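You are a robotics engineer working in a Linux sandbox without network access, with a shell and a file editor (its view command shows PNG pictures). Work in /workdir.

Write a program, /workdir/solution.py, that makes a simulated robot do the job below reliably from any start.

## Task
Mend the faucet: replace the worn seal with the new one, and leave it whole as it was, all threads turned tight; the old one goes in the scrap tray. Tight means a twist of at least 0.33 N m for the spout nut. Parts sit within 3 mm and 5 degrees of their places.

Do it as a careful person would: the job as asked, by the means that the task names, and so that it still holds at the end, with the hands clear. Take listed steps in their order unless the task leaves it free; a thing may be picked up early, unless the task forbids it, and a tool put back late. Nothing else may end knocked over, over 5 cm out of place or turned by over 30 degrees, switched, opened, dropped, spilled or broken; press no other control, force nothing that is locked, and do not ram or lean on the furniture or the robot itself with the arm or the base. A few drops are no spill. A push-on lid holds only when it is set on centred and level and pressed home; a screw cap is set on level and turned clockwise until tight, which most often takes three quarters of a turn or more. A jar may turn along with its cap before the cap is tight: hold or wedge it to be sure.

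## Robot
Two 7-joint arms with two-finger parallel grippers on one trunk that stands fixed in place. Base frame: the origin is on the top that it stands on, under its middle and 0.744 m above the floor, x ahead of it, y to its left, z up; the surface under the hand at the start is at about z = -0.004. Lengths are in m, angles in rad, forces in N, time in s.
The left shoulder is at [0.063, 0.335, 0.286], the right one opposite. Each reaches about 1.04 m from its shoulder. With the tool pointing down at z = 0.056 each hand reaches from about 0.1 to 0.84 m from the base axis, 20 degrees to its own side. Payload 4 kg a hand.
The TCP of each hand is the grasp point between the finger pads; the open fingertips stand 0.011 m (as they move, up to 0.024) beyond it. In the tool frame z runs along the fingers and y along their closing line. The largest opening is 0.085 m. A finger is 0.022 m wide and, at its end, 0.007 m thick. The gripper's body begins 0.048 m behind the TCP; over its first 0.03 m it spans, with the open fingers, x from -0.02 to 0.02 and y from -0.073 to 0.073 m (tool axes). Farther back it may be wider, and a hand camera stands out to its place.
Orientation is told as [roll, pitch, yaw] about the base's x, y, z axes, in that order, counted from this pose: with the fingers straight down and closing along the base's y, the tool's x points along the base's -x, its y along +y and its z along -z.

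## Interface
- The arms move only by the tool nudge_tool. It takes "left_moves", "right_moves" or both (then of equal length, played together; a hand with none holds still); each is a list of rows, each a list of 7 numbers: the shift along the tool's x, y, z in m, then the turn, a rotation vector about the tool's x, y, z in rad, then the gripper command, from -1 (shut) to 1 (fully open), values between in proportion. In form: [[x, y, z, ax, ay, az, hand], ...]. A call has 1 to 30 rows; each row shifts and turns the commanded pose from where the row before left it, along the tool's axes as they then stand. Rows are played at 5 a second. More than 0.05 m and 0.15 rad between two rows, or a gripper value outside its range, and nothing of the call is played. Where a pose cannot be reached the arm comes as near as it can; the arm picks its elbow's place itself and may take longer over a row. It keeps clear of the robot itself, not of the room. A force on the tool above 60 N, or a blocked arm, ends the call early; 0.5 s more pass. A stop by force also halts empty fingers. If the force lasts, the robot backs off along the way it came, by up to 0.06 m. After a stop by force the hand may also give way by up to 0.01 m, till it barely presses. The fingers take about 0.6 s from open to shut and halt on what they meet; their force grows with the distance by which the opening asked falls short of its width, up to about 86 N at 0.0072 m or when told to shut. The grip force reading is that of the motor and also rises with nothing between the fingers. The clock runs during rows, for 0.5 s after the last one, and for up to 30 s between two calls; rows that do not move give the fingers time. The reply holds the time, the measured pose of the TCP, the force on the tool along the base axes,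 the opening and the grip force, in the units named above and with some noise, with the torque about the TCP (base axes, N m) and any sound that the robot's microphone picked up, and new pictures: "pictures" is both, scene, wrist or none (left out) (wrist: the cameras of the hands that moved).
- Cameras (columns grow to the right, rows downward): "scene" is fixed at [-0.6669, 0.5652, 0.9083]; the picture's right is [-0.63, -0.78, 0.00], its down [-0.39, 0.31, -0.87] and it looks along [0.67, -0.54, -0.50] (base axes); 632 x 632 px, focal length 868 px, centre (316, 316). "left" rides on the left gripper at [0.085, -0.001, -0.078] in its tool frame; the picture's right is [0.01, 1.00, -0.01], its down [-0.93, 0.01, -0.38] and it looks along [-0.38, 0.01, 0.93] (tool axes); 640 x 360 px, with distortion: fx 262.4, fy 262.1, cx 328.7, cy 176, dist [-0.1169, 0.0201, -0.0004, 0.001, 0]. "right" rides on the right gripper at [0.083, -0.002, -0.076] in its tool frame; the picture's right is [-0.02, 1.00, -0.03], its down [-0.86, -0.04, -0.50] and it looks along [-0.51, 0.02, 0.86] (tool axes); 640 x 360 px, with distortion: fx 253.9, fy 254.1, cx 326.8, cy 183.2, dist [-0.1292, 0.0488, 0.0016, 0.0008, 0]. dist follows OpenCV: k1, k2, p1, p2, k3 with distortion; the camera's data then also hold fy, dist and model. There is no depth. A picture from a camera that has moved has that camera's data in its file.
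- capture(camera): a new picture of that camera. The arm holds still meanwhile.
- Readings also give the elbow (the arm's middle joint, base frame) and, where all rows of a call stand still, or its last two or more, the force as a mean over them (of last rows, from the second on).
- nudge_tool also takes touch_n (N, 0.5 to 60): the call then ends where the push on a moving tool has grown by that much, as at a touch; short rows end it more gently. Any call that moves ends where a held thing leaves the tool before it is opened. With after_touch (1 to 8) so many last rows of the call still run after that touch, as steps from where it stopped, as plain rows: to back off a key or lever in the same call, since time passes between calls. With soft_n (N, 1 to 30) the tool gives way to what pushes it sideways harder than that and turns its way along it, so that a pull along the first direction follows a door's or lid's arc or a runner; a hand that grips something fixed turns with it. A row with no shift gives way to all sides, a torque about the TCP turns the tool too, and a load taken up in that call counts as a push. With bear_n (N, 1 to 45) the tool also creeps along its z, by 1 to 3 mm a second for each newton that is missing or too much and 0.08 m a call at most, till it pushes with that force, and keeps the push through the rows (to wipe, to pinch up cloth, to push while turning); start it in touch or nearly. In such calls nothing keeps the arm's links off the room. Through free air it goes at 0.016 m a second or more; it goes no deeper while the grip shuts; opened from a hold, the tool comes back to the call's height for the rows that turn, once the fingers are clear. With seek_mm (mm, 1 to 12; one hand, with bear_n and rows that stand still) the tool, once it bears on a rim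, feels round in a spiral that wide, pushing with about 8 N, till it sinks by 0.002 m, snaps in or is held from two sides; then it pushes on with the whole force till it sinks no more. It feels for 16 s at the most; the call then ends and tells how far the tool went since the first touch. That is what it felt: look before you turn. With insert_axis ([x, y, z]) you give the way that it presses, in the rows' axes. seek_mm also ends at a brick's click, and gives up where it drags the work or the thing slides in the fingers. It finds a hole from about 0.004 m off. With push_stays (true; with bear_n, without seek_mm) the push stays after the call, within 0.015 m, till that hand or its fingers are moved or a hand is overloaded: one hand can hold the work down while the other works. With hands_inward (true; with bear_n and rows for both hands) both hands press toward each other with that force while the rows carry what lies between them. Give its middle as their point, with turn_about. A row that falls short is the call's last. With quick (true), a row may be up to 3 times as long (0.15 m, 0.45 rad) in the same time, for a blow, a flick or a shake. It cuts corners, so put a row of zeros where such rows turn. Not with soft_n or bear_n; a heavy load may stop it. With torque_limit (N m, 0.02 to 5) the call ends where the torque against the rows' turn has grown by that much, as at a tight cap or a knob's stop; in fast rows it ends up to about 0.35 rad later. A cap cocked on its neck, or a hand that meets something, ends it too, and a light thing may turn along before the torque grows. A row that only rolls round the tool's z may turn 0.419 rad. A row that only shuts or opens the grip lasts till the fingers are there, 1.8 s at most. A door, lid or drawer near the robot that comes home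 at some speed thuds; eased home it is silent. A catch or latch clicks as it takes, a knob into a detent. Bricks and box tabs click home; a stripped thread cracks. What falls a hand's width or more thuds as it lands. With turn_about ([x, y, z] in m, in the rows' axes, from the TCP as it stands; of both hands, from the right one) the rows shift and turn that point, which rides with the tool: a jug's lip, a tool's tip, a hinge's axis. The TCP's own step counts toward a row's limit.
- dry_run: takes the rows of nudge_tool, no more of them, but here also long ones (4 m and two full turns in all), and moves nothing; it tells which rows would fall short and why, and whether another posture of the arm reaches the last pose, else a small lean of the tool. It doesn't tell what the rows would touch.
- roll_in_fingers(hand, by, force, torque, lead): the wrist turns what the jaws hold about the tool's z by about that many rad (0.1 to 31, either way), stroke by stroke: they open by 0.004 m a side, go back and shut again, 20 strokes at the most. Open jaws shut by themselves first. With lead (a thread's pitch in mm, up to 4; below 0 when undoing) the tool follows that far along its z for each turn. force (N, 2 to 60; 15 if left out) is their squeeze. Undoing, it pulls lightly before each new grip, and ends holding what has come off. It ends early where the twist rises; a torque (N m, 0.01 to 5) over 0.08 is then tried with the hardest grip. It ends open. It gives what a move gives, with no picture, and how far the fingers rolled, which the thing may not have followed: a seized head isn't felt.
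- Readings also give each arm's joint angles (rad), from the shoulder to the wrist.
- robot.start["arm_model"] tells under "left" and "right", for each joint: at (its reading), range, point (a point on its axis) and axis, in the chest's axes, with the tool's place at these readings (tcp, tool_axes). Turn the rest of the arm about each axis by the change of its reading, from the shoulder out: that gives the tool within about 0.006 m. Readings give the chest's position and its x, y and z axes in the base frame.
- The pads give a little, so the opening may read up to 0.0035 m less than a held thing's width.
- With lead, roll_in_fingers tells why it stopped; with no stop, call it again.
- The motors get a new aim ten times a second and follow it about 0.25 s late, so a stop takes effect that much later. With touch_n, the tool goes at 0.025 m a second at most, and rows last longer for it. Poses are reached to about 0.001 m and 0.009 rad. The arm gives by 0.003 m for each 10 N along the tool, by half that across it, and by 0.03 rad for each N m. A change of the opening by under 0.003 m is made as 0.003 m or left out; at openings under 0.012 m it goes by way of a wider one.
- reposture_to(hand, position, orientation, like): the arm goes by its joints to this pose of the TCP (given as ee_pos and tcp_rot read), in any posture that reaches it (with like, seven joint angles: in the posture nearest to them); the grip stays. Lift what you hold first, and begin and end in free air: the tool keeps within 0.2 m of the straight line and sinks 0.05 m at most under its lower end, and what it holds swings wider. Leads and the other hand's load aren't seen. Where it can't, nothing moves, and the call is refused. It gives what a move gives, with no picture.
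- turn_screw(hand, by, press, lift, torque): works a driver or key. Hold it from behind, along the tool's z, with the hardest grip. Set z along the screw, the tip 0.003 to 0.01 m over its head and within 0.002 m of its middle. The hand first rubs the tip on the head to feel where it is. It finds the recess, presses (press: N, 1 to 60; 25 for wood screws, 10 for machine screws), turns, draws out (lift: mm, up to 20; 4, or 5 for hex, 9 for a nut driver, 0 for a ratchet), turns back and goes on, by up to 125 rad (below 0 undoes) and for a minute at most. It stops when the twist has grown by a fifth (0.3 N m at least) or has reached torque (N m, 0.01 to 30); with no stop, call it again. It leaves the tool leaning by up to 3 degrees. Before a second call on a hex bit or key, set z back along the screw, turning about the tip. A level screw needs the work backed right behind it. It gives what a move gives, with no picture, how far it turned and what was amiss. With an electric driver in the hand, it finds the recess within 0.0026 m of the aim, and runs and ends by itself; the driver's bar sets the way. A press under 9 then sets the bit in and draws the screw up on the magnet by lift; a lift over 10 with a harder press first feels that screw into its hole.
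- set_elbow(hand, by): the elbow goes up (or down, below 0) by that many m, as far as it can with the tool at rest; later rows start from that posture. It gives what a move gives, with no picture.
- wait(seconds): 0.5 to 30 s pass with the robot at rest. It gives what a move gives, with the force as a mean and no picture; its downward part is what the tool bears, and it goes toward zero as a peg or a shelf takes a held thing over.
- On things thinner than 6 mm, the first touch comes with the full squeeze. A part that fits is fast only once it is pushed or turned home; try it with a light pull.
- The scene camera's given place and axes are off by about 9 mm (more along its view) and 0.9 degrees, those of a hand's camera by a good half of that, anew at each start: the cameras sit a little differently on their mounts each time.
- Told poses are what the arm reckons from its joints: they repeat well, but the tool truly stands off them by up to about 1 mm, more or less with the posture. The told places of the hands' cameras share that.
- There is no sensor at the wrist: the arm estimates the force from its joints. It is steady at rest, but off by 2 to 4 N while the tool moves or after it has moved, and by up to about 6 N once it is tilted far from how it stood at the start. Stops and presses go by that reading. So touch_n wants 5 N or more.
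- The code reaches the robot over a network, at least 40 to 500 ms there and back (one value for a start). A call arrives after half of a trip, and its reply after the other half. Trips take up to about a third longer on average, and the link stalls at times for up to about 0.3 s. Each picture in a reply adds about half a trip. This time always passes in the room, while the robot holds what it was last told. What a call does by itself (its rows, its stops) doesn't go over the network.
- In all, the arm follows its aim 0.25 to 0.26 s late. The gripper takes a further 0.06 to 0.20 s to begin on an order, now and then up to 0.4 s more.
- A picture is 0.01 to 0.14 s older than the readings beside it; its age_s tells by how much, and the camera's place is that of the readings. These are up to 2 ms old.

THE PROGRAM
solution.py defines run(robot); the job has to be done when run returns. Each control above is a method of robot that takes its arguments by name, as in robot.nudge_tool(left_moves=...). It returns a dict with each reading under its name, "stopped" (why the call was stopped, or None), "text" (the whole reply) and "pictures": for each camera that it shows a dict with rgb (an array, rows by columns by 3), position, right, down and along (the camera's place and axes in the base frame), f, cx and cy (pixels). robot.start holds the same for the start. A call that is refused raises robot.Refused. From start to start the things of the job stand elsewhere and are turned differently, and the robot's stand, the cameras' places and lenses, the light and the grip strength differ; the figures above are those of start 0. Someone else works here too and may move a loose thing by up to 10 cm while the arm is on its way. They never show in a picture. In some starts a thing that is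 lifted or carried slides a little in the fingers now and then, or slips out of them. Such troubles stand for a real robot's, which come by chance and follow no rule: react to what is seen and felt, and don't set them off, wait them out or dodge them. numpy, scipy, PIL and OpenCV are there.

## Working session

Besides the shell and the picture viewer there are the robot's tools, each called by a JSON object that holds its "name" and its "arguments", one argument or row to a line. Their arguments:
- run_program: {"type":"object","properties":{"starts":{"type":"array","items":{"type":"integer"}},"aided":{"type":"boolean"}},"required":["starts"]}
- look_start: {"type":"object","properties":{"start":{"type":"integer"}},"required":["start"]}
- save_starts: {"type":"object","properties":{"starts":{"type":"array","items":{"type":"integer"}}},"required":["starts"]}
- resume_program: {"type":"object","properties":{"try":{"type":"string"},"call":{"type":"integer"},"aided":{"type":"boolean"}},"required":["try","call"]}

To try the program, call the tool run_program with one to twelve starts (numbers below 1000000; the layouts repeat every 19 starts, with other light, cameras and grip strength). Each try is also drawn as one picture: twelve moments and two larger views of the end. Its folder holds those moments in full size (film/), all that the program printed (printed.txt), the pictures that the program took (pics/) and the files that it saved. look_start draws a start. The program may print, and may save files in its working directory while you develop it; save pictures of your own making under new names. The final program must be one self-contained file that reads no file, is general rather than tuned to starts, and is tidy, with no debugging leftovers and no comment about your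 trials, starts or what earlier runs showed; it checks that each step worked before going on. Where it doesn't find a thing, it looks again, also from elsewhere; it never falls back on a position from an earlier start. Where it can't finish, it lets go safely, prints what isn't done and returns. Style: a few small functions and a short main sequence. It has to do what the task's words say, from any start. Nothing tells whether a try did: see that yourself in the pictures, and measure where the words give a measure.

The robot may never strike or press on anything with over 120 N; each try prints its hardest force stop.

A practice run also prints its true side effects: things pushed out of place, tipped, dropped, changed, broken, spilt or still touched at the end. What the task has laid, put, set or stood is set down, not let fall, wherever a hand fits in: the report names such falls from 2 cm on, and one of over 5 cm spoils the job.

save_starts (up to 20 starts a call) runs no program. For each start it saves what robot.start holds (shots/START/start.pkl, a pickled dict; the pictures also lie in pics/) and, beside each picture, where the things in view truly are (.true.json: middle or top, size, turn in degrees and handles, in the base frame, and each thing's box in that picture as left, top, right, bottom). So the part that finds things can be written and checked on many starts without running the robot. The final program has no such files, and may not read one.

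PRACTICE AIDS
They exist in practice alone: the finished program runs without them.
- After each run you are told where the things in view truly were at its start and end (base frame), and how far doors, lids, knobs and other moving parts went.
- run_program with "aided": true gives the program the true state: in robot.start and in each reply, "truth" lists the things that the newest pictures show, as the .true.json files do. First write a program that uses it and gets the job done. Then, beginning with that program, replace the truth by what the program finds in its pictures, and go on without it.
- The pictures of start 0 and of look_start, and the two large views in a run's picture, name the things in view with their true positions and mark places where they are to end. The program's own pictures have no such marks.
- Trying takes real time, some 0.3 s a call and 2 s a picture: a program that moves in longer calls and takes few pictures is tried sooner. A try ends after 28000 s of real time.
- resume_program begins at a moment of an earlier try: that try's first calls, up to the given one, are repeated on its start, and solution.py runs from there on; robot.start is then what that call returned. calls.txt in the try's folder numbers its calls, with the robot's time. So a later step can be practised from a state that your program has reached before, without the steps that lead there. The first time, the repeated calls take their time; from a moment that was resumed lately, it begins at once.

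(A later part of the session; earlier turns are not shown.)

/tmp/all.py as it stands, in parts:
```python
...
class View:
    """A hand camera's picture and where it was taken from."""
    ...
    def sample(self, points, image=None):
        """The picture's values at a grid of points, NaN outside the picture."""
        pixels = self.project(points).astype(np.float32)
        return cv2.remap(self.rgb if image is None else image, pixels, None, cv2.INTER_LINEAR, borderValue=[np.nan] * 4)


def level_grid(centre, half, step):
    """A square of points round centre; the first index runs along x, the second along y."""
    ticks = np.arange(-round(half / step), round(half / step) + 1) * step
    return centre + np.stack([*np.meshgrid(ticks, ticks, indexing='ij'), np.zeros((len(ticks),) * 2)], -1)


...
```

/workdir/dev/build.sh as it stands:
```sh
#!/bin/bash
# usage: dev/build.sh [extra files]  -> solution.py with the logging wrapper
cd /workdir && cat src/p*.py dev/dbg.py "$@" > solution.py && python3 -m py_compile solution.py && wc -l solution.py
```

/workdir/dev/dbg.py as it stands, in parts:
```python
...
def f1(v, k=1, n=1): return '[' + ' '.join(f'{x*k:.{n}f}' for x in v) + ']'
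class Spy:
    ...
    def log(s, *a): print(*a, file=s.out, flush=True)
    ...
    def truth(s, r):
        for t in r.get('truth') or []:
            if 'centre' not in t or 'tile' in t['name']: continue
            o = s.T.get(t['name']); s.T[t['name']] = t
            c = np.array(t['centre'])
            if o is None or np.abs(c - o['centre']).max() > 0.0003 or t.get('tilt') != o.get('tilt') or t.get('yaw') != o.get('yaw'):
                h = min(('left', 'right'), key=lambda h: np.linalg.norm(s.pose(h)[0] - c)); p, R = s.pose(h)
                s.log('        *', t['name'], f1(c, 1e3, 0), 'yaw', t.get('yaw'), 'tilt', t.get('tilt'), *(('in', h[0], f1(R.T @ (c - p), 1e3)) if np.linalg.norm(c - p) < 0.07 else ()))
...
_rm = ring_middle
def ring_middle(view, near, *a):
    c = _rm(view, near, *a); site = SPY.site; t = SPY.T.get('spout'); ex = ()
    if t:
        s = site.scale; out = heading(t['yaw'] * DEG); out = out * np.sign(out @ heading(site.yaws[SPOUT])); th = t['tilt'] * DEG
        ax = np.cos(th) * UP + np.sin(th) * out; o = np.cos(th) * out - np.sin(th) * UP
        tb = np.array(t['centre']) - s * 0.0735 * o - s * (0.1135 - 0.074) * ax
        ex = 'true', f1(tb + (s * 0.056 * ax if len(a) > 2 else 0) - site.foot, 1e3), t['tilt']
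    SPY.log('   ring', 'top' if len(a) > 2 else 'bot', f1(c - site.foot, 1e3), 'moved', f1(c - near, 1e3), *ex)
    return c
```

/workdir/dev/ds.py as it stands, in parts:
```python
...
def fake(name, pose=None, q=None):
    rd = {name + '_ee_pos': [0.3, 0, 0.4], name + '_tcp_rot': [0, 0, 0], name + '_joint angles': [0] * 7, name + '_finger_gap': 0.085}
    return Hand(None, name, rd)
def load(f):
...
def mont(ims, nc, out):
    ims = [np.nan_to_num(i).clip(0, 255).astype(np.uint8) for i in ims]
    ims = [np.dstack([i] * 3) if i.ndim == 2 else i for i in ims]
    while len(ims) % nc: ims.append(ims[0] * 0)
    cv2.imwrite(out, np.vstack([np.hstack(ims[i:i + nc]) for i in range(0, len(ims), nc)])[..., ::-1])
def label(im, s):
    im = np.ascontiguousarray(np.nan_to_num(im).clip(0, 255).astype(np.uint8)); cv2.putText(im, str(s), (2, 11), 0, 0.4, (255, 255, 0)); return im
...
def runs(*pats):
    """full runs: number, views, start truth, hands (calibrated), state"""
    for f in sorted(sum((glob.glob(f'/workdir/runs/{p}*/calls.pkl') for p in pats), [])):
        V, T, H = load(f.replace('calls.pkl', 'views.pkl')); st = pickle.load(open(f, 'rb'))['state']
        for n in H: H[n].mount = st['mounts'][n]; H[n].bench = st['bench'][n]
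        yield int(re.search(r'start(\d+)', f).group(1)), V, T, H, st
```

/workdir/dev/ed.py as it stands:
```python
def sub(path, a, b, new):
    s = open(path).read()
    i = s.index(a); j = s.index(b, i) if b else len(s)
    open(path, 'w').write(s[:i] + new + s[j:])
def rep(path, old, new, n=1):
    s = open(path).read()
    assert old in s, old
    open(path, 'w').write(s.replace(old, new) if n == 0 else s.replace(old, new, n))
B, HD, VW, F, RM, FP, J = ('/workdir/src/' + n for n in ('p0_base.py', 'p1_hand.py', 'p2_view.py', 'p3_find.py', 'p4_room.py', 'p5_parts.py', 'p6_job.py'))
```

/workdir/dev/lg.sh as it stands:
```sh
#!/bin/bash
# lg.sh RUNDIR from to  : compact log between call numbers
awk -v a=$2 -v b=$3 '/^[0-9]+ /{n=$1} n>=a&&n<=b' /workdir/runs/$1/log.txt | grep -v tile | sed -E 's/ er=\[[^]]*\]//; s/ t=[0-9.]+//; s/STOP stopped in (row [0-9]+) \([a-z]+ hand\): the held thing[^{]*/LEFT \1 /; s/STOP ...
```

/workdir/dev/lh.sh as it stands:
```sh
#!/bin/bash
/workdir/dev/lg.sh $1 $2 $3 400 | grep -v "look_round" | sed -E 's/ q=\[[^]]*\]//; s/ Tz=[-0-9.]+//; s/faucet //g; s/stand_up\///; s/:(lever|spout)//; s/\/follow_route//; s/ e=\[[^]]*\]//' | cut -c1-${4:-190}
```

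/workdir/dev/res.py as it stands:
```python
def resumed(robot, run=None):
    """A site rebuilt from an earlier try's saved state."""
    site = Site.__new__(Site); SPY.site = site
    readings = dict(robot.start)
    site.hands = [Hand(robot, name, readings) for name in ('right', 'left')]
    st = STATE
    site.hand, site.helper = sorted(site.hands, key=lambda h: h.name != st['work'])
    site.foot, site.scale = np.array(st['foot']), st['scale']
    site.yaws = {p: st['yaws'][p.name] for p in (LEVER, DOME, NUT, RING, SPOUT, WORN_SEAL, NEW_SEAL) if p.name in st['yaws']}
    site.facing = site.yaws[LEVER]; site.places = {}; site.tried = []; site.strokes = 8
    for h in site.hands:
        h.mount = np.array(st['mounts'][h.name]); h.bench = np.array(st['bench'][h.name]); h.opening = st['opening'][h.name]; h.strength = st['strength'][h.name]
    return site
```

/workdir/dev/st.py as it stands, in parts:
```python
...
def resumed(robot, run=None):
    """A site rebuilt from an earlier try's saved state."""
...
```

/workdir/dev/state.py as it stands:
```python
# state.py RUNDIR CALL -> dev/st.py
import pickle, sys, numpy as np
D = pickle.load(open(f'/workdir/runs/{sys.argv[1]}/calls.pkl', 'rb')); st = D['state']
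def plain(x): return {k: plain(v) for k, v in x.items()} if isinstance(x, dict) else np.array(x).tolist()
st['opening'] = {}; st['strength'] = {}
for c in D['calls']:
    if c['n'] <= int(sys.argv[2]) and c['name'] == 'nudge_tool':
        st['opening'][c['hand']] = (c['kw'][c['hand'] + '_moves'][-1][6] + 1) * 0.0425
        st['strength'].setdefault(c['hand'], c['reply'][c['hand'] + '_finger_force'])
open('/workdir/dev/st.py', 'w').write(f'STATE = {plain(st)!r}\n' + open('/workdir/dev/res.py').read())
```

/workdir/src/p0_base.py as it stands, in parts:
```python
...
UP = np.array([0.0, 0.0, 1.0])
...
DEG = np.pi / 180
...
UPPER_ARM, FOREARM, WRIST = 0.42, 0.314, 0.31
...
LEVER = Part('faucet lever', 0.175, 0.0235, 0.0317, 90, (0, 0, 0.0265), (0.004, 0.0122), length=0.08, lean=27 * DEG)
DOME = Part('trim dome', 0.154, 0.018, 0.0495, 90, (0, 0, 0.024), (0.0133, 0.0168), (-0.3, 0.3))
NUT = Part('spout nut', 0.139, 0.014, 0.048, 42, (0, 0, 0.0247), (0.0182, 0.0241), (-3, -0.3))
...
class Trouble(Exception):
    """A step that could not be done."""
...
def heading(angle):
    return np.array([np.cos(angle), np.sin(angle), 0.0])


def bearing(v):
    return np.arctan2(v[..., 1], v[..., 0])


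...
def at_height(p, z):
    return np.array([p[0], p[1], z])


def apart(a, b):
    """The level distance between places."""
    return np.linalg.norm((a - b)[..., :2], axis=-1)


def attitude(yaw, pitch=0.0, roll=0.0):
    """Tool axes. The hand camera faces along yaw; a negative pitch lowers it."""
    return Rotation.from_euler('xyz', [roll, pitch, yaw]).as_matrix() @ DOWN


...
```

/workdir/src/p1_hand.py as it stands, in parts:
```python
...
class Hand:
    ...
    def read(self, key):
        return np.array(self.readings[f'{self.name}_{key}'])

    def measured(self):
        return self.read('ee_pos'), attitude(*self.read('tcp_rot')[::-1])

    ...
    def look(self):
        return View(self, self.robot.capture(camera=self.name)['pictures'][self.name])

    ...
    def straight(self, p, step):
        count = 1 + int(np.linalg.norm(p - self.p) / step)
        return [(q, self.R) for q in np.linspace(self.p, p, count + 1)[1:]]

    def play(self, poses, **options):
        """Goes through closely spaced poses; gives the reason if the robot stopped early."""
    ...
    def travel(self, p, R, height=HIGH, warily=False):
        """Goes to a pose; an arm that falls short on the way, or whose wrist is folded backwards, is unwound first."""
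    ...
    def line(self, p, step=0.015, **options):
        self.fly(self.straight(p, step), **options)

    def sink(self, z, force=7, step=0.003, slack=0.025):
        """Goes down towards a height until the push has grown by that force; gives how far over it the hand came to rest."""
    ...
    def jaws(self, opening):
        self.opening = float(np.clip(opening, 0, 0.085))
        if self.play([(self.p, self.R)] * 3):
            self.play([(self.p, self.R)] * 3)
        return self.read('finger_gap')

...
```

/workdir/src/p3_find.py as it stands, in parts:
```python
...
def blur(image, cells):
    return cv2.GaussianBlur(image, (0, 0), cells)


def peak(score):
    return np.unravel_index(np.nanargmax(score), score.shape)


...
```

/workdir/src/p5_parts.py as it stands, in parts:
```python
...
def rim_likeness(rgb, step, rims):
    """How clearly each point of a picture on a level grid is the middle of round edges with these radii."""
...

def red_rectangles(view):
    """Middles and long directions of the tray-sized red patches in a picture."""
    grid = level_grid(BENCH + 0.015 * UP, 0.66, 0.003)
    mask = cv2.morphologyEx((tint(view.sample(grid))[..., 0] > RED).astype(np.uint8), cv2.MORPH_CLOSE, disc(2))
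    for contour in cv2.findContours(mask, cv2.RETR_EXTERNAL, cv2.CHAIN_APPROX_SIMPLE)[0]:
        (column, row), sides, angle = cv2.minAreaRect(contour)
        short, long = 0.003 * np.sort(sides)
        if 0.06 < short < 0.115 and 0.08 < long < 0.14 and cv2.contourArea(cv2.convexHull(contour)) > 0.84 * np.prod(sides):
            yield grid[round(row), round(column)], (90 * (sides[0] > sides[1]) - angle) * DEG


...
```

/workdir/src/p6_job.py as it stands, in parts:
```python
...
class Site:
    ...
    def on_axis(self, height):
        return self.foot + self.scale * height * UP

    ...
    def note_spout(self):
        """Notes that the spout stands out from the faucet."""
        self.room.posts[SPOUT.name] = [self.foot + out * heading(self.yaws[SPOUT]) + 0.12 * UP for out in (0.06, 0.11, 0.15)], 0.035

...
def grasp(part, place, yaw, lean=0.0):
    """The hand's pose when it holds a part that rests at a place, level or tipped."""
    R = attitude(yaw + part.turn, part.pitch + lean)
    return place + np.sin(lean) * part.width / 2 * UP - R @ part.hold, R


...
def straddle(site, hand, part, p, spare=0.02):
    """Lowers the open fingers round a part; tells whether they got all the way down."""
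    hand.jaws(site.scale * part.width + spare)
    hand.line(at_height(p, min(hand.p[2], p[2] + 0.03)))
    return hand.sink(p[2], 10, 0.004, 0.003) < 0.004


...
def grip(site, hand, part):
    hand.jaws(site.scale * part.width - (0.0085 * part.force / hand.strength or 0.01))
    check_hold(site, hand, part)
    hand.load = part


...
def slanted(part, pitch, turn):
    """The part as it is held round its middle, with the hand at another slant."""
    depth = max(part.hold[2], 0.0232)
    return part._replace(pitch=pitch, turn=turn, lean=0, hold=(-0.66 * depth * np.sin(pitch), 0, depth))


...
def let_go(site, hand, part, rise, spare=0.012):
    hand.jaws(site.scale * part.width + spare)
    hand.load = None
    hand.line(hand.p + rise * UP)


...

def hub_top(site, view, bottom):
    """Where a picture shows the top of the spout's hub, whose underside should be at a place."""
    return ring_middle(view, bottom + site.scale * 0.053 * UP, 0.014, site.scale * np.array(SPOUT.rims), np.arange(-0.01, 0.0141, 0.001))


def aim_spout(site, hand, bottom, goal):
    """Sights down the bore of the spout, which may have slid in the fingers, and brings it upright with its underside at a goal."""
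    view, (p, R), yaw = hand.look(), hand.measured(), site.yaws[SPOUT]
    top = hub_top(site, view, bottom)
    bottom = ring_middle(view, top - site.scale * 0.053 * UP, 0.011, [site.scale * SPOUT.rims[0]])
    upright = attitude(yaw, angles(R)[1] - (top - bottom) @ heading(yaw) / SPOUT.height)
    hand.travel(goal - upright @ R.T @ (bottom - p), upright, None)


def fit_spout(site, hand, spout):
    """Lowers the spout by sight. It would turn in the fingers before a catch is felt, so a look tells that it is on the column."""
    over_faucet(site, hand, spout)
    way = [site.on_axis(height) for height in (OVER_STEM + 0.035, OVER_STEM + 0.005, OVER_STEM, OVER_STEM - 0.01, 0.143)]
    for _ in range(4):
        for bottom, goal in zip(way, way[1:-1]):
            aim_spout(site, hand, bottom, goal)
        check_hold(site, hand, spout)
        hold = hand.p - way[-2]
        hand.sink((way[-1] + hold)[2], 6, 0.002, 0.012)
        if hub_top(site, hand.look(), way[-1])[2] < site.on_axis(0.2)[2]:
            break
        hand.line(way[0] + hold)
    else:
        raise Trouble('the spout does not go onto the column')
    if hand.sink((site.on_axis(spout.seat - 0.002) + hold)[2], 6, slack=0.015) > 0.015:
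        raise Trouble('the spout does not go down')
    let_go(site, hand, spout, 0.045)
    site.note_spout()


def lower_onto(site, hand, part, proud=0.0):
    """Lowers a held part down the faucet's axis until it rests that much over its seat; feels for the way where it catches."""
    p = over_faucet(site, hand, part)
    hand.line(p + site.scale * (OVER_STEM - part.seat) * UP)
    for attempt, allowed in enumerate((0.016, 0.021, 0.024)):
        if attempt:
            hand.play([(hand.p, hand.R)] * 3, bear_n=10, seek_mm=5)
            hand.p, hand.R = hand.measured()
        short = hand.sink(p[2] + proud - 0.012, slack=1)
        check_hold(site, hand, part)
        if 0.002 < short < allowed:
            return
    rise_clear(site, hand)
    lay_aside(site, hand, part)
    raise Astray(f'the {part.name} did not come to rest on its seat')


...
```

```bash
cd /workdir && dev/lh.sh 045_start255 222 242 200
```

```text
222 slip_on/let_go/line:seal r p=[345.2 48.8 150.3] a=[120 -39 -0] F=[-0 1 1] g=65.3/65 ff=0
223 slip_on/tamp/jaws:seal r p=[345.2 48.9 150.2] a=[120 -39 -0] F=[-0 1 1] g=44.5/44 ff=0.2
224 slip_on/tamp/sink:seal r p=[344.7 49.7 89.8] a=[120 -39 -0] F=[-0 0 3] g=44.5/44 ff=0.4 TOUCH * new seal [342 55 61] yaw 178 tilt 0 in r [13.4 -0.3 26.2]
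225 slip_on/tamp/line:seal r p=[345.1 48.8 94.5] a=[120 -39 -0] F=[-1 -0 0] g=44.5/44 ff=0
226 rise_clear/line:seal r p=[344.9 48.5 240.0] a=[120 -39 -0] F=[0 1 -0] g=44.5/44 ff=0.1
227 make_way/park/travel r p=[360 -480.5 450.7] a=[90 10 0] F=[0 0 1] g=44.5/44 ff=0
228 fit_spout/over_faucet/travel l p=[342.6 123 274.7] a=[89 0 -0] F=[-1 0 -2] g=18.4/0 ff=82 * spout [343 127 261] yaw 89 tilt 2 in l [-4 -0.3 13.7]
229 fit_spout/aim_spout/look pic 27
 ring top [0.3 1.2 283.6] moved [0.3 1.2 1.0] true [0.3 0.4 287.3] 2
 ring bot [-0.6 0 231.6] moved [-0.9 -1.2 0.0] true [0.3 -1.5 232.4] 2
230 fit_spout/aim_spout/travel l p=[343.1 121.5 246.0] a=[89 -1 0] F=[0 1 0] g=18.4/0 ff=82.5 * spout [343 126 232] yaw 89 tilt 1 in l [-4.2 0.2 14.1]
231 fit_spout/aim_spout/look pic 28
 ring top [4.5 2.7 243.2] moved [4.5 2.7 -10.0] true [0.3 -0.9 257.0] 1
 ring bot [0 3 191.1] moved [-4.5 0.3 0.0] true [0.3 -1.8 202.1] 1
232 fit_spout/aim_spout/travel l p=[342.8 118.3 250.7] a=[89 -1 0] F=[-2 1 -2] g=18.4/0 ff=82.7 * spout [343 123 237] yaw 89 tilt 1 in l [-4.6 -0.1 13.8]
233 fit_spout/aim_spout/look pic 29
 ring top [4.8 -1.2 248.2] moved [4.8 -1.2 0.0] true [0.3 -3.9 262.0] 1
 ring bot [-3.9 -0.3 196.2] moved [-8.7 0.9 0.0] true [0.3 -4.8 207.1] 1
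234 fit_spout/aim_spout/travel l p=[346.3 119.4 240.3] a=[89 0 -0] F=[-1 2 1] g=18.4/0 ff=82.7 * spout [346 124 226] yaw 89 tilt 2 in l [-4.6 0.4 14.3]
235 fit_spout/sink l p=[346.4 119.6 194.2] a=[89 0 -0] F=[-2 1 1] g=18.4/0 ff=82.5 * spout [347 124 180] yaw 89 tilt 2 in l [-4.4 -0.5 14.2]
236 fit_spout/look pic 30
 ring top [7.8 0.3 191.3] moved [7.8 0.3 -1.0] true [4.3 -2.6 206.3] 2
237 fit_spout/sink l p=[347.2 118.9 193.6] a=[89 0 -0] F=[-0 1 -0] g=18.4/0 ff=82.7 TOUCH * spout [347 123 180] yaw 89 tilt 2 in l [-4.1 0.3 13.6]
238 fit_spout/sink l p=[347 118.6 193.5] a=[89 0 -0] F=[1 2 1] g=18.4/0 ff=82.6 TOUCH
239 fit_spout/sink l p=[346.7 118.8 193.2] a=[88 0 -0] F=[1 1 0] g=18.4/0 ff=82.4 TOUCH * spout [347 123 179] yaw 89 tilt 2 in l [-4.3 -0.1 14.2]
240 fit_spout/sink l p=[347 118.8 193.2] a=[88 1 -0] F=[-2 1 1] g=18.4/0 ff=82.8 TOUCH
241 fit_spout/sink l p=[347.2 118.9 193.3] a=[88 0 -0] F=[-2 -0 0] g=18.4/0 ff=83.2 TOUCH * spout [347 123 179] yaw 88 tilt 2 in l [-4.2 0.4 14.3]
242 give_up/jaws l p=[346.3 121.2 193.2] a=[89 0 -0] F=[-0 5 3] g=30.9/30.4 ff=0.2 * spout [355 128 127] yaw 78 tilt 54 in l [-7.1 -8.4 66.2]
```

```bash
cd /workdir && cat > dev/t30.py <<'E'
exec(open('/workdir/dev/ds.py').read())
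ims=[]
for n,V,T,H,st in runs(sys.argv[1]):
    s=st['scale']
    for i,v in enumerate(V):
        if not v.tag.startswith('fit_spout'): continue
        t=v.truth['spout']; out=heading(st['yaws']['spout']); th=t['tilt']*DEG
        ax=np.cos(th)*UP+np.sin(th)*out; o=np.cos(th)*out-np.sin(th)*UP
        tb=np.array(t['centre'])-s*0.0735*o-s*(0.1135-0.074)*ax
        ims.append(label(v.sample(level_grid(tb+s*0.053*ax,0.048,0.0003)),f'{n} {i}'))
mont(ims,4,'/workdir/v/a.png')
E
python3 dev/t30.py 045_start255
```

```text
(no output)
```

View /workdir/v/a.png

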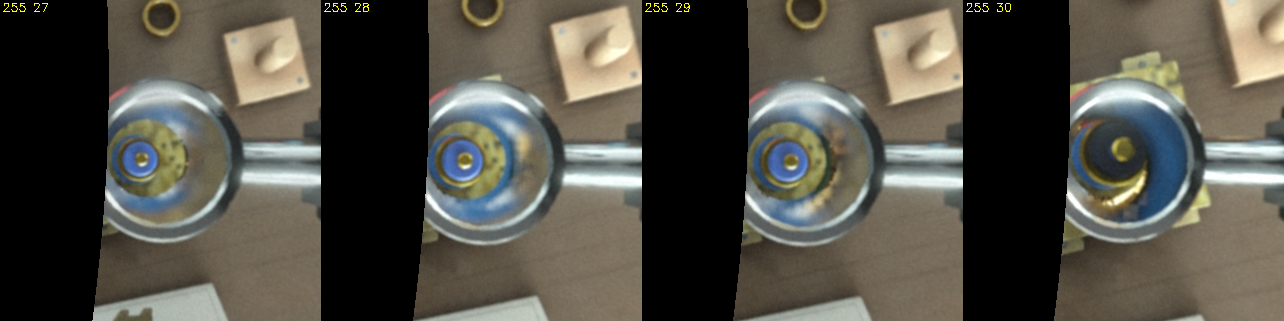

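```bash
cd /workdir && cat > dev/t31.py <<'E'
exec(open('/workdir/dev/ds.py').read())
D=[]
for n,V,T,H,st in runs('03[4-9]','04'):
    s=st['scale']
    for i,v in enumerate(V):
        if not v.tag.startswith('fit_spout') or 'spout' not in v.truth: continue
        t=v.truth['spout']; out=heading(t['yaw']*DEG); out*=np.sign(out@heading(st['yaws']['spout'])); th=t['tilt']*DEG
        ax=np.cos(th)*UP+np.sin(th)*out; o=np.cos(th)*out-np.sin(th)*UP
        tb=np.array(t['centre'])-s*0.0735*o-s*(0.1135-0.074)*ax
        D.append(dict(n=n,i=i,pic=v.raw['pic'],mount=v.hand.mount,s=s,top=tb+s*0.053*ax,bot=tb,tilt=t['tilt'],tag=v.tag,out=out,foot=st['foot']))
pickle.dump(D,open('/tmp/hub.pkl','wb')); print(len(D))
E
python3 dev/t31.py; cat > dev/t32.py <<'E'
exec(open('/workdir/dev/ds.py').read())
D=pickle.load(open('/tmp/hub.pkl','rb'))
rises=np.arange(-0.014,0.0141,0.001); radii=[0.0187,0.020,0.0215,0.023,0.025]
for d in D:
    h=fake('left'); h.mount=d['mount']; v=View(h,d['pic']); S=[]
    for r in rises:
        rgb=v.sample(level_grid(d['top']+r*UP,0.04,0.0003))
        S.append([rim_likeness(rgb,0.0003,[d['s']*q])[83:184,83:184] for q in (0.0187,0.023,0.025)])
    d['S']=np.array(S,np.float16); del d['pic']
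pickle.dump(D,open('/tmp/hubS.pkl','wb'))
E
time python3 dev/t32.py
```

```text
272
real	5m42.566s
user	4m47.776s
sys	0m54.815s
```

```bash
cd /workdir && cat > dev/t33.py <<'E'
import pickle,numpy as np
np.set_printoptions(precision=2,suppress=True,linewidth=200)
D=pickle.load(open('/tmp/hubS.pkl','rb'))
z,x,y=np.meshgrid(np.arange(-14,15),np.arange(-50,51)*.3,np.arange(-50,51)*.3,indexing='ij')
r=np.hypot(x,y); good=(r<2.5)&(abs(z)<=5); bad=(r>3.2)|(abs(z)>7)
for name,idx in ('18+25',[0,2]),('18+23+25',[0,1,2]),('23+25',[1,2]),('18+23',[0,1]),('18+25+25',[0,2,2]):
    R=[];E=[]
    for d in D:
        S=d['S'][:,idx].astype(np.float32).prod(1)**(1/len(idx))
        k=np.unravel_index(S.argmax(),S.shape); e=np.array([x[k],y[k],0]); E.append([e@d['out'],np.cross(d['out'],e)[2],z[k]])
        kb=np.unravel_index((S*bad).argmax(),S.shape)
        R.append((round(float(S[bad].max()/S[good].max()),2),d['n'],d['i'],d['tilt'],int(z[kb])))
    R.sort(reverse=True); E=np.array(E)
    print(name,'median ratio',R[len(R)//2][0],'n>0.9',sum(q[0]>0.9 for q in R),'err med',np.median(E,0),'mad',np.median(abs(E-np.median(E,0)),0)); print('  ',R[:8])
E
python3 dev/t33.py
```

```text
18+25 median ratio 0.87 n>0.9 74 err med [ 0.6  -0.45  0.  ] mad [0.41 0.45 1.  ]
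   [(1.14, 188, 34, 2, -14), (1.11, 188, 35, 2, -8), (1.09, 188, 33, 2, -14), (1.09, 188, 32, 2, -14), (1.06, 255, 30, 2, -12), (1.06, 203, 30, 1, -9), (1.04, 255, 29, 1, -10), (1.04, 235, 31, 2, -13)]
18+23+25 median ratio 1.0 n>0.9 250 err med [ 0.94 -0.87 -1.  ] mad [1.24 1.07 4.  ]
   [(1.29, 188, 32, 2, -14), (1.27, 235, 31, 2, -13), (1.25, 232, 54, 0, -14), (1.23, 243, 31, 0, -14), (1.21, 192, 30, 1, -14), (1.21, 188, 34, 2, -14), (1.18, 191, 45, 0, -14), (1.18, 188, 33, 2, -14)]
23+25 median ratio 1.14 n>0.9 272 err med [  2.94  -0.46 -14.  ] mad [1.06 1.11 0.  ]
   [(1.78, 188, 32, 2, -14), (1.62, 188, 34, 2, -14), (1.54, 188, 33, 2, -14), (1.48, 201, 39, 1, -14), (1.47, 232, 54, 0, -14), (1.46, 201, 30, 1, -14), (1.45, 210, 31, 0, -14), (1.43, 203, 30, 1, -14)]
18+23 median ratio 0.91 n>0.9 146 err med [-0.17 -0.56  5.  ] mad [0.42 0.41 1.  ]
   [(1.16, 188, 34, 2, -14), (1.15, 188, 33, 2, -14), (1.08, 191, 45, 0, -14), (1.07, 188, 32, 2, -13), (1.07, 185, 30, 1, -4), (1.06, 124, 28, 0, 8), (1.05, 243, 31, 0, -9), (1.05, 235, 31, 2, -7)]
18+25+25 median ratio 0.9 n>0.9 133 err med [ 0.61 -0.48  0.  ] mad [0.41 0.48 1.  ]
   [(1.29, 188, 34, 2, -14), (1.26, 188, 35, 2, 2), (1.25, 188, 32, 2, -14), (1.19, 188, 33, 2, -11), (1.15, 203, 30, 1, -9), (1.11, 255, 30, 2, -12), (1.09, 213, 43, 0, -12), (1.08, 235, 31, 2, -14)]
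```

```bash
cd /workdir && cat > dev/t34.py <<'E'
exec(open('/workdir/dev/ds.py').read())
D=pickle.load(open('/tmp/hub.pkl','rb')); DS=pickle.load(open('/tmp/hubS.pkl','rb'))
z,x,y=np.meshgrid(np.arange(-14,15),np.arange(-50,51)*.3,np.arange(-50,51)*.3,indexing='ij')
good=(np.hypot(x,y)<2.5)&(abs(z)<=3); rr=np.arange(12,32,0.25); P=[]
for d,e in zip(D,DS):
    S=e['S'][:,[0,2]].astype(np.float32).prod(1)*good; k=np.unravel_index(S.argmax(),S.shape)
    d['fit']=c=d['top']+np.array([x[k],y[k],z[k]])/1e3
    h=fake('left'); h.mount=d['mount']; v=View(h,d['pic'])
    dirs=np.array([heading(a) for a in np.arange(0,360,2)*DEG+bearing(d['out'])])
    im=np.log(v.sample(c+d['s']*rr[:,None,None]*1e-3*dirs)+20)
    P.append(np.linalg.norm(np.gradient(im,axis=0),axis=-1)**0.5)
pickle.dump(D,open('/tmp/hub.pkl','wb'))
M=np.nanmean(P,0); p=np.nanmean(M,1)
print(' '.join(f'{a:g}:{b*100:.0f}' for a,b in zip(rr[::2],p[::2])))
E
python3 dev/t34.py 2>/dev/null; grep -h -m1 "ring top" runs/03[4-9]*/log.txt runs/04*/log.txt | python3 -c "
import sys,re
o=[]
for l in sys.stdin:
    v=[list(map(float,x.split())) for x in re.findall(r'\[([^\]]*)\]',l)]
    if len(v)==3: o.append((round(v[2][2]-3-(v[0][2]-v[1][2])),round((v[2][0]**2+v[2][1]**2)**.5),int(l.split()[-1])))
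print(sorted(o))"
```

```text
12:23 12.5:23 13:22 13.5:22 14:23 14.5:22 15:22 15.5:22 16:22 16.5:21 17:21 17.5:21 18:21 18.5:24 19:37 19.5:43 20:25 20.5:25 21:39 21.5:32 22:18 22.5:14 23:14 23.5:17 24:30 24.5:40 25:41 25.5:33 26:20 26.5:15 27:14 27.5:14 28:14 28.5:14 29:14 29.5:14 30:14 30.5:14 31:14 31.5:14
[(-150, 1, 2), (-4, 4, 1), (-4, 5, 1), (-3, 1, 2), (-3, 6, 4), (-2, 2, 1), (-2, 2, 3), (-2, 4, 2), (-2, 7, 4), (-1, 1, 1), (-1, 1, 1), (-1, 1, 2), (-1, 1, 2), (-1, 1, 2), (-1, 1, 3), (-1, 2, 1), (-1, 2, 2), (-1, 2, 2), (-1, 2, 2), (-1, 2, 4), (-1, 3, 1), (-1, 3, 2), (-1, 3, 4), (0, 1, 1), (0, 1, 2), (0, 1, 2), (0, 1, 2), (0, 2, 1), (0, 2, 2), (0, 2, 2), (0, 3, 2), (0, 3, 2), (0, 3, 2), (1, 1, 2), (1, 1, 2), (1, 1, 2), (1, 1, 2), (1, 1, 2), (1, 1, 2), (1, 1, 2), (1, 1, 2), (1, 2, 2), (1, 2, 2), (1, 2, 2), (1, 2, 2), (1, 2, 2), (1, 2, 2), (1, 2, 2), (1, 3, 2), (1, 3, 3), (2, 0, 2), (2, 0, 2), (2, 1, 2), (2, 2, 2), (2, 2, 2), (2, 2, 2), (2, 2, 2), (2, 2, 2), (2, 2, 2), (3, 1, 2), (3, 1, 2), (3, 2, 2), (3, 2, 2), (3, 6, 3), (4, 1, 1), (4, 2, 2), (4, 2, 2), (6, 2, 2), (7, 1, 3), (8, 3, 3)]
```

```bash
cd /workdir && cat > dev/t35.py <<'E'
exec(open('/workdir/dev/ds.py').read())
from scipy import fft
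D=pickle.load(open('/tmp/hub.pkl','rb')); step=0.0004
RAD=[19.3,20.1,21.1,22.7,24.8,27.3]
for d in D:
    h=fake('left'); h.mount=d['mount']; v=View(h,d['pic']); S=[]
    sp=level_grid(0,0.03,step)@[1,1j,0]
    K=[]
    for q in RAD:
        b=np.exp(-((np.abs(sp)-q*1e-3*d['s'])/0.001)**2); K.append(fft.fft2((b/b.sum()*np.exp(-2j*np.angle(sp))).astype(np.complex64),(240,240)))
    for r in np.arange(-0.016,0.0161,0.002):
        rgb=v.sample(level_grid(d['top']+r*UP,0.044,step))
        ax,ay=np.gradient(blur(np.log(rgb+20),0.0005/step),step,axis=(0,1)); e=np.nan_to_num(((ax+1j*ay)**2).sum(-1)); e/=np.abs(e)**0.75+1
        S.append(fft.ifft2(fft.fft2(e.astype(np.complex64),(240,240))*np.array(K)).real[:,185-35:185+36,185-35:185+36].clip(0)/25)
    d['S']=np.array(S,np.float16); del d['pic']
pickle.dump(D,open('/tmp/hubS.pkl','wb'))
E
time python3 dev/t35.py; cat > dev/t33.py <<'E'
import pickle,numpy as np
np.set_printoptions(precision=2,suppress=True,linewidth=200)
D=pickle.load(open('/tmp/hubS.pkl','rb')); D=[d for d in D if d['top'][2]>0.17 or 'aim' not in d['tag']]
z,x,y=np.meshgrid(np.arange(-16,17,2),np.arange(-35,36)*.4,np.arange(-35,36)*.4,indexing='ij')
r=np.hypot(x,y); good=(r<2.6)&(abs(z)<=4); bad=(r>3.4)|(abs(z)>7)
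V={'19+25':lambda a,b,c,d,e,f:(a*e)**.5,'20+25':lambda a,b,c,d,e,f:(b*e)**.5,'19+21+25':lambda a,b,c,d,e,f:(a*c*e)**(1/3),
'19+21+25-23':lambda a,b,c,d,e,f:(a*c*e)**(1/3)-d,'19+21+25-.5*23':lambda a,b,c,d,e,f:(a*c*e)**(1/3)-d/2,'19+21+25-(23,27)':lambda a,b,c,d,e,f:(a*c*e)**(1/3)-(d*f)**.5,'20+25-(23,27)':lambda a,b,c,d,e,f:(b*e)**.5-(d*f)**.5}
for name,fn in V.items():
    R=[];E=[]
    for d in D:
        S=fn(*np.moveaxis(d['S'].astype(np.float32),1,0))
        k=np.unravel_index(S.argmax(),S.shape); e=np.array([x[k],y[k],0]); E.append([e@d['out'],np.cross(d['out'],e)[2],z[k]])
        kb=np.unravel_index((S*bad).argmax(),S.shape)
        R.append((round(float(S[bad].max()/S[good].max()),2),d['n'],d['i'],int(z[kb])))
    R.sort(reverse=True); E=np.array(E)
    print(name,'median ratio',R[len(R)//2][0],'n>0.9',sum(q[0]>0.9 for q in R),'err med',np.median(E,0),'sd',E.std(0),'max',abs(E).max(0)); print('  ',R[:7])
E
python3 dev/t33.py
```

```text
19+25 median ratio 0.84 n>0.9 40 err med [ 0.64 -0.41  0.  ] sd [0.65 0.69 1.28] max [ 5.97  3.94 10.  ]
   [(1.06, 188, 35, 4), (1.02, 255, 28, -10), (0.99, 255, 30, -12), (0.99, 235, 31, -14), (0.99, 185, 30, -10), (0.98, 255, 29, -10), (0.98, 232, 54, -12)]
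20+25 median ratio 0.89 n>0.9 98 err med [ 0.87 -0.56  0.  ] sd [1.   0.74 2.37] max [ 7.33  3.94 16.  ]
   [(1.05, 185, 30, -10), (1.03, 243, 31, -16), (1.03, 235, 31, -14), (1.02, 214, 30, -14), (1.02, 203, 30, -10), (1.01, 191, 45, -14), (1.01, 180, 30, -12)]
19+21+25 median ratio 0.89 n>0.9 113 err med [ 0.87 -0.39  0.  ] sd [1.03 0.72 2.47] max [ 5.91  2.19 16.  ]
   [(1.09, 243, 31, -14), (1.06, 191, 45, -10), (1.06, 185, 30, -10), (1.05, 235, 31, -16), (1.05, 192, 30, -16), (1.05, 180, 30, -12), (1.03, 191, 44, -8)]
19+21+25-23 median ratio 0.6 n>0.9 13 err med [ 0.8  -0.35  0.  ] sd [0.97 0.81 2.65] max [12.82  4.61 16.  ]
   [(1.24, 188, 35, 16), (1.22, 227, 28, 16), (1.14, 213, 40, 8), (1.13, 213, 28, 8), (1.06, 227, 35, -16), (1.05, 240, 29, -16), (1.04, 227, 34, -16)]
19+21+25-.5*23 median ratio 0.74 n>0.9 6 err med [ 0.8  -0.37  0.  ] sd [0.56 0.68 1.25] max [2.65 2.   6.  ]
   [(1.01, 188, 35, 8), (0.94, 255, 28, -6), (0.94, 209, 29, -6), (0.94, 187, 28, -2), (0.92, 227, 34, -8), (0.91, 255, 30, -12), (0.9, 255, 27, -6)]
19+21+25-(23,27) median ratio 0.74 n>0.9 29 err med [ 0.33 -0.32  0.  ] sd [0.9  0.71 1.88] max [ 6.26  2.89 10.  ]
   [(1.18, 227, 35, 10), (1.14, 188, 35, -10), (1.08, 227, 34, 4), (1.05, 227, 33, 6), (1.03, 218, 27, 8), (1.02, 227, 29, 10), (1.02, 201, 28, 8)]
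20+25-(23,27) median ratio 0.69 n>0.9 13 err med [ 0.37 -0.4   0.  ] sd [0.95 0.66 1.79] max [ 9.13  2.56 16.  ]
   [(1.15, 188, 35, -10), (1.13, 227, 35, 16), (1.01, 227, 33, 6), (1.0, 227, 34, 2), (0.97, 227, 28, 8), (0.96, 201, 28, 8), (0.95, 240, 28, 6)]
real	0m40.700s
user	0m38.121s
sys	0m2.728s
```

```bash
cd /workdir && python3 - <<'E'
exec(open('dev/ed.py').read())
sub(FP,'def ring_middle','def red_rectangles','''def ring_middle(view, near, reach, rims, flats=(), rises=(0,)):
    """The likeliest middle of level round edges and of plain bands between them, within reach of a point and at some height over it."""
    grids = np.array([level_grid(near + rise * UP, 0.044, 0.0004) for rise in rises])
    scores = [rim_likeness(rgb, 0.0004, rims) - sum(rim_likeness(rgb, 0.0004, [r]) for r in flats) / 2 for rgb in map(view.sample, grids)]
    return grids[peak(scores * (apart(grids, near) < reach) * (1 - 8 * np.abs(grids - near)[..., 2]))]


''')
sub(J,'def hub_top','def aim_spout','''def hub_top(site, view, bottom):
    """Where a picture shows the chamfered top of the spout's hub, whose underside should be at a place."""
    *rims, flat = site.scale * np.array([0.0193, 0.0211, 0.0248, 0.0227])
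    return ring_middle(view, bottom + site.scale * 0.053 * UP, 0.014, rims, [flat], np.arange(-0.01, 0.0141, 0.001))


''')
sub(J,"        if hub_top(site, hand.look(), way[-1])[2]",'def lower_onto','''        if hub_top(site, hand.look(), way[-1])[2] < site.on_axis(0.2)[2]:
            if hand.sink((site.on_axis(spout.seat - 0.002) + hold)[2], 6, slack=0.015) < 0.015:
                let_go(site, hand, spout, 0.045)
                return site.note_spout()
        hand.line(way[0] + hold)
    raise Trouble('the spout does not go onto the column')


''')
E
python3 dev/state.py 045_start244 60; sed -i 's/site.tried = \[\]; site.strokes = 8/site.tried = []; site.searched = []; site.skew = 0; site.strokes = 8/' dev/res.py; python3 dev/state.py 045_start244 60
cat > dev/e23.py <<'E'
def experiment(robot):
    site = resumed(robot); hand = site.hands[0]
    def pull(part, pitch, yaw, n):
        hold = slanted(part, pitch * DEG, 0); p, R = grasp(hold, site.on_axis(part.seat), yaw)
        hand.travel(at_height(p, 0.26), R)
        straddle(site, hand, hold, p, 0.018); grip(site, hand, hold._replace(force=90)); F0 = hand.read('force'); o = []
        for k in range(n):
            s = hand.play([(hand.p + 0.003 * UP, hand.R)]); o.append(round(-(hand.read('force') - F0)[2]))
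            if s or hand.measured()[0][2] > p[2] + 0.006: break
        print(part.name, pitch, round(yaw / DEG), 'rw %.3f' % apart(p - WRIST * R[:, 2], hand.shoulder), o, s, hand.heard, f1(hand.measured()[0] - p, 1e3), f1(hand.read('force') - F0))
        hand.heard = ''
        return p
    p = pull(LEVER, 32, site.facing, 9)
    hand.line(at_height(hand.p, 0.3)); hand.travel(np.array([0.5, 0.1, 0.06]), attitude(site.facing, 50 * DEG)); hand.sink(0.0); hand.jaws(0.06); hand.line(at_height(hand.p, 0.3))
    inward = bearing(hand.shoulder - site.foot)
    p = pull(DOME, 25, inward, 9)
    hand.line(at_height(hand.p, 0.3)); hand.travel(np.array([0.6, 0.1, 0.06]), attitude(site.facing, 25 * DEG)); hand.sink(0.0); hand.jaws(0.07); hand.line(at_height(hand.p, 0.3))
    for pitch, yaw in (0, site.facing), (20, site.facing), (32, site.facing), (42, site.facing), (32, site.facing - 0.3), (20, inward), (32, inward):
        p = pull(NUT, pitch, yaw, 7)
        hand.play(hand.straight(p, 0.004)); hand.jaws(0.07); hand.line(at_height(hand.p, 0.26))
E
dev/build.sh dev/st.py dev/e23.py
```

```text
1525 solution.py
```

{"name": "resume_program", "arguments": {
  "try": "045_start244",
  "call": 60,
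  "aided": true
}}

```text
start 244: the program ran to its end; ended at 209 s after 16 calls; force stops 0; side effects: faucet lever was dropped, not set down; picture: runs/046_start244/film.png
truly, at the start (base frame, m): new seal middle [0.683, 0.169, 0.005], turned 17.0 degrees; spout middle [0.588, -0.082, 0.112], turned -19.0 degrees; slip ring middle [0.519, -0.059, 0.133], turned 176.0 degrees; spout nut middle [0.519, -0.059, 0.144], turned 176.0 degrees; trim dome middle [0.519, -0.059, 0.161], turned 176.0 degrees; faucet lever middle [0.517, -0.092, 0.193], turned 176.0 degrees; worn seal middle [0.519, -0.059, 0.068], turned 176.0 degrees; scrap tray top [0.301, -0.136, 0.004], turned 173.0 degrees; laundry detergent middle [0.368, 0.079, 0.143], turned -55.0 degrees; leaflet middle [0.403, -0.334, 0.125], turned 173.0 degrees; scrap tray middle [0.301, -0.136, 0.013], turned 173.0 degrees
truly, at the end (base frame, m): new seal middle [0.683, 0.169, 0.005], turned 17.0 degrees; spout middle [0.588, -0.082, 0.112], turned -19.0 degrees; slip ring middle [0.519, -0.059, 0.133], turned 176.0 degrees; spout nut middle [0.519, -0.059, 0.144], turned 176.0 degrees; trim dome middle [0.519, -0.059, 0.161], turned 176.0 degrees; faucet lever middle [0.445, -0.199, 0.012], turned -145.0 degrees; worn seal middle [0.519, -0.059, 0.068], turned 176.0 degrees; scrap tray top [0.301, -0.136, 0.004], turned 173.0 degrees; laundry detergent middle [0.368, 0.079, 0.143], turned -55.0 degrees; scrap tray middle [0.301, -0.136, 0.013], turned 173.0 degrees; leaflet middle [0.401, -0.34, 0.125], turned 173.0 degrees; can of iced tea middle [0.769, -0.321, 0.055], turned -135.0 degrees
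faucet lever 32 266 rw 0.458 [6, 12, 17, 21, 26, 32, 35, 36, 36] None  [0.7 -1.1 7.1] [9.1 3.6 -36.0]
Traceback (most recent call last):
  File "solution.py", line 1475, in run
    try: (globals().get('experiment') or _run)(SPY)
         ~~~~~~~~~~~~~~~~~~~~~~~~~~~~~~~~~~~~~^^^^^
  File "solution.py", line 1519, in experiment
    hand.line(at_height(hand.p, 0.3)); hand.travel(np.array([0.5, 0.1, 0.06]), attitude(site.facing, 50 * DEG)); hand.sink(0.0); hand.jaws(0.06); hand.line(at_height(hand.p, 0.3))
    ~~~~~~~~~^^^^^^^^^^^^^^^^^^^^^^^^
  File "solution.py", line 231, in line
    self.fly(self.straight(p, step), **options)
    ~~~~~~~~^^^^^^^^^^^^^^^^^^^^^^^^^^^^^^^^^^^
  File "solution.py", line 209, in fly
    raise (Astray if 'left the tool' in stop else OutOfReach if 'out of reach' in stop else Trouble)(stop)
<run_path>.Astray: stopped in row 4 (right hand): the held thing left the tool; the commanded pose is now the measured one

t=209.0 lever 228/24d dome 0 nut 0 ring 0 spout 0/0d seal 288
```

```bash
cd /workdir && cut -c1-230 runs/046_start244/log.txt | sed -E 's/ Tz=[-0-9.]+//' | tail -20; python3 - <<'E'
import pickle,glob,numpy as np
for f in sorted(glob.glob('/workdir/runs/0[34]*/calls.pkl')):
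    D=pickle.load(open(f,'rb')); st=D['state']
    if st['foot'] is None or st['foot'][0]<0.45: continue
    o=[]
    for part in 'lever','dome':
        cs=[c for c in D['calls'] if c['tag'].startswith('pull_off/') and c['tag'].endswith(part)]
        k=[i for i,c in enumerate(cs) if 'lift_off/line' in c['tag']]
        if not k: continue
        c=cs[k[0]]; h=c['hand']; R=c['reply']
        o.append(f"{part} {h[0]} ff{R[h+'_finger_force']:.0f} dz{(R[h+'_ee_pos'][2]-cs[k[0]-1]['reply'][h+'_ee_pos'][2])*1e3:.0f} F{R[h+'_force'][2]:.0f} {R.get('heard')}")
    if o: print(f.split('/')[3],*o,sep=' | ')
E
```

```text
        * scrap tray [301 -136 13] yaw 173.0 tilt 0
        * can of iced tea [769 -321 55] yaw -135.0 tilt 0
2 t=190.4 pull/travel/follow_route:lever r p=[519.5 -64.4 260.3] a=[-94 32 -0] e=[0.4 0.2 0.3] er=[-3 2 3] F=[-1 -0 1] g=20.0/20.0 ff=0.0 q=[-0.1 0.5 -0.5 1.6 -0.3 0.9 1.4]  
3 t=192.1 pull/straddle/jaws:lever r p=[519.6 -64.6 260.2] a=[-94 32 -0] e=[0.3 -0.0 0.1] er=[-1 2 3] F=[-1 -0 2] g=50.0/49.5 ff=0.0   
4 t=193.5 pull/straddle/line:lever r p=[518.8 -64.5 230.2] a=[-94 32 -0] e=[-0.3 0.1 0.4] er=[-1 2 1] F=[-1 -1 3] g=50.0/49.5 ff=0.0   
5 t=196.0 pull/straddle/sink:lever r p=[519.0 -64.5 199.9] a=[-94 32 -0] e=[-0.0 0.1 0.2] er=[-1 1 3] F=[-0 -1 1] g=50.0/49.5 ff=0.1   
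6 t=197.9 pull/grip/jaws:lever r p=[519.9 -64.8 200.2] a=[-94 32 0] e=[0.9 -0.2 0.5] er=[-3 -2 -1] F=[1 -0 2] g=31.2/15.6 ff=68.4   
7 t=199.0 pull:lever r p=[519.9 -64.8 200.2] a=[-94 32 0] e=[0.9 -0.3 -2.5] er=[-3 -2 -1] F=[3 1 -4] g=31.2/15.6 ff=68.7   
8 t=200.1 pull:lever r p=[519.9 -64.8 200.2] a=[-94 32 0] e=[0.9 -0.3 -5.5] er=[-3 -2 -1] F=[4 2 -10] g=31.2/15.6 ff=68.8   
9 t=201.1 pull:lever r p=[519.9 -64.8 200.2] a=[-94 32 0] e=[0.9 -0.3 -8.4] er=[-3 -3 -0] F=[5 3 -15] g=31.2/15.6 ff=68.2   
10 t=202.1 pull:lever r p=[519.9 -64.8 200.2] a=[-94 32 0] e=[0.9 -0.4 -11.4] er=[-5 0 -0] F=[7 4 -19] g=31.2/15.6 ff=69.6   
11 t=203.3 pull:lever r p=[520.0 -64.7 200.3] a=[-95 32 -0] e=[1.0 -0.3 -14.3] er=[-6 4 -0] F=[8 5 -24] g=31.2/15.6 ff=68.6   
12 t=204.3 pull:lever r p=[520.0 -64.7 200.4] a=[-95 32 -0] e=[0.9 -0.3 -17.1] er=[-8 5 -1] F=[10 6 -30] g=31.2/15.6 ff=68.6   
13 t=205.4 pull:lever r p=[520.0 -64.8 201.8] a=[-95 31 -0] e=[0.9 -0.5 -18.7] er=[-10 6 -5] F=[11 6 -33] g=31.2/15.6 ff=68.9   
14 t=206.4 pull:lever r p=[520.2 -65.3 204.1] a=[-95 31 -1] e=[1.1 -1.0 -19.4] er=[-10 9 -8] F=[11 4 -34] g=31.2/15.6 ff=68.4   
15 t=207.5 pull:lever r p=[519.9 -65.7 206.9] a=[-95 31 -1] e=[0.8 -1.4 -19.5] er=[-10 9 -8] F=[10 3 -34] g=31.2/15.6 ff=68.3   
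16 t=209.0 line r p=[519.4 -64.9 278.6] a=[-95 32 0] e=[0.3 -0.7 -21.4] er=[-1 -2 -2] F=[-1 -1 -1] g=16.0/15.6 ff=0.2  STOP stopped in row 4 (right hand): the held thing left the tool; the commanded pose is now the measur
        * faucet lever [438 -214 17] yaw -160.0 tilt 74
        * leaflet [401 -340 125] yaw 173.0 tilt 0
state {'foot': array([ 0.52 , -0.058, -0.001]), 'scale': 0.9924158972836858, 'yaws': {'faucet lever': 4.633849164044945, 'spout': 5.969026041820607}, 'mounts': {'right': array([-0.003,  0.001, -0.008, -0.011, -0.007,  0.006]), 'le
031_start124 | lever r ff56 dz24 F0 pop | dome r ff57 dz24 F-0 pop
034_start124 | lever r ff57 dz24 F-1 pop | dome r ff57 dz24 F2 pop
034_start130 | lever r ff74 dz24 F-1 pop | dome r ff74 dz25 F-1 pop
036_start143 | lever r ff61 dz24 F-3 pop | dome r ff61 dz24 F1 pop
039_start187 | lever r ff42 dz24 F2 pop | dome r ff43 dz24 F-1 pop
041_start200 | lever r ff73 dz24 F-1 pop | dome r ff73 dz25 F-1 pop
041_start206 | lever r ff89 dz23 F-3 pop | dome r ff88 dz23 F-1 pop
045_start238 | lever r ff75 dz24 F-2 pop | dome r ff75 dz24 F-1 pop
045_start244 | lever r ff68 dz0 F-33 None
```

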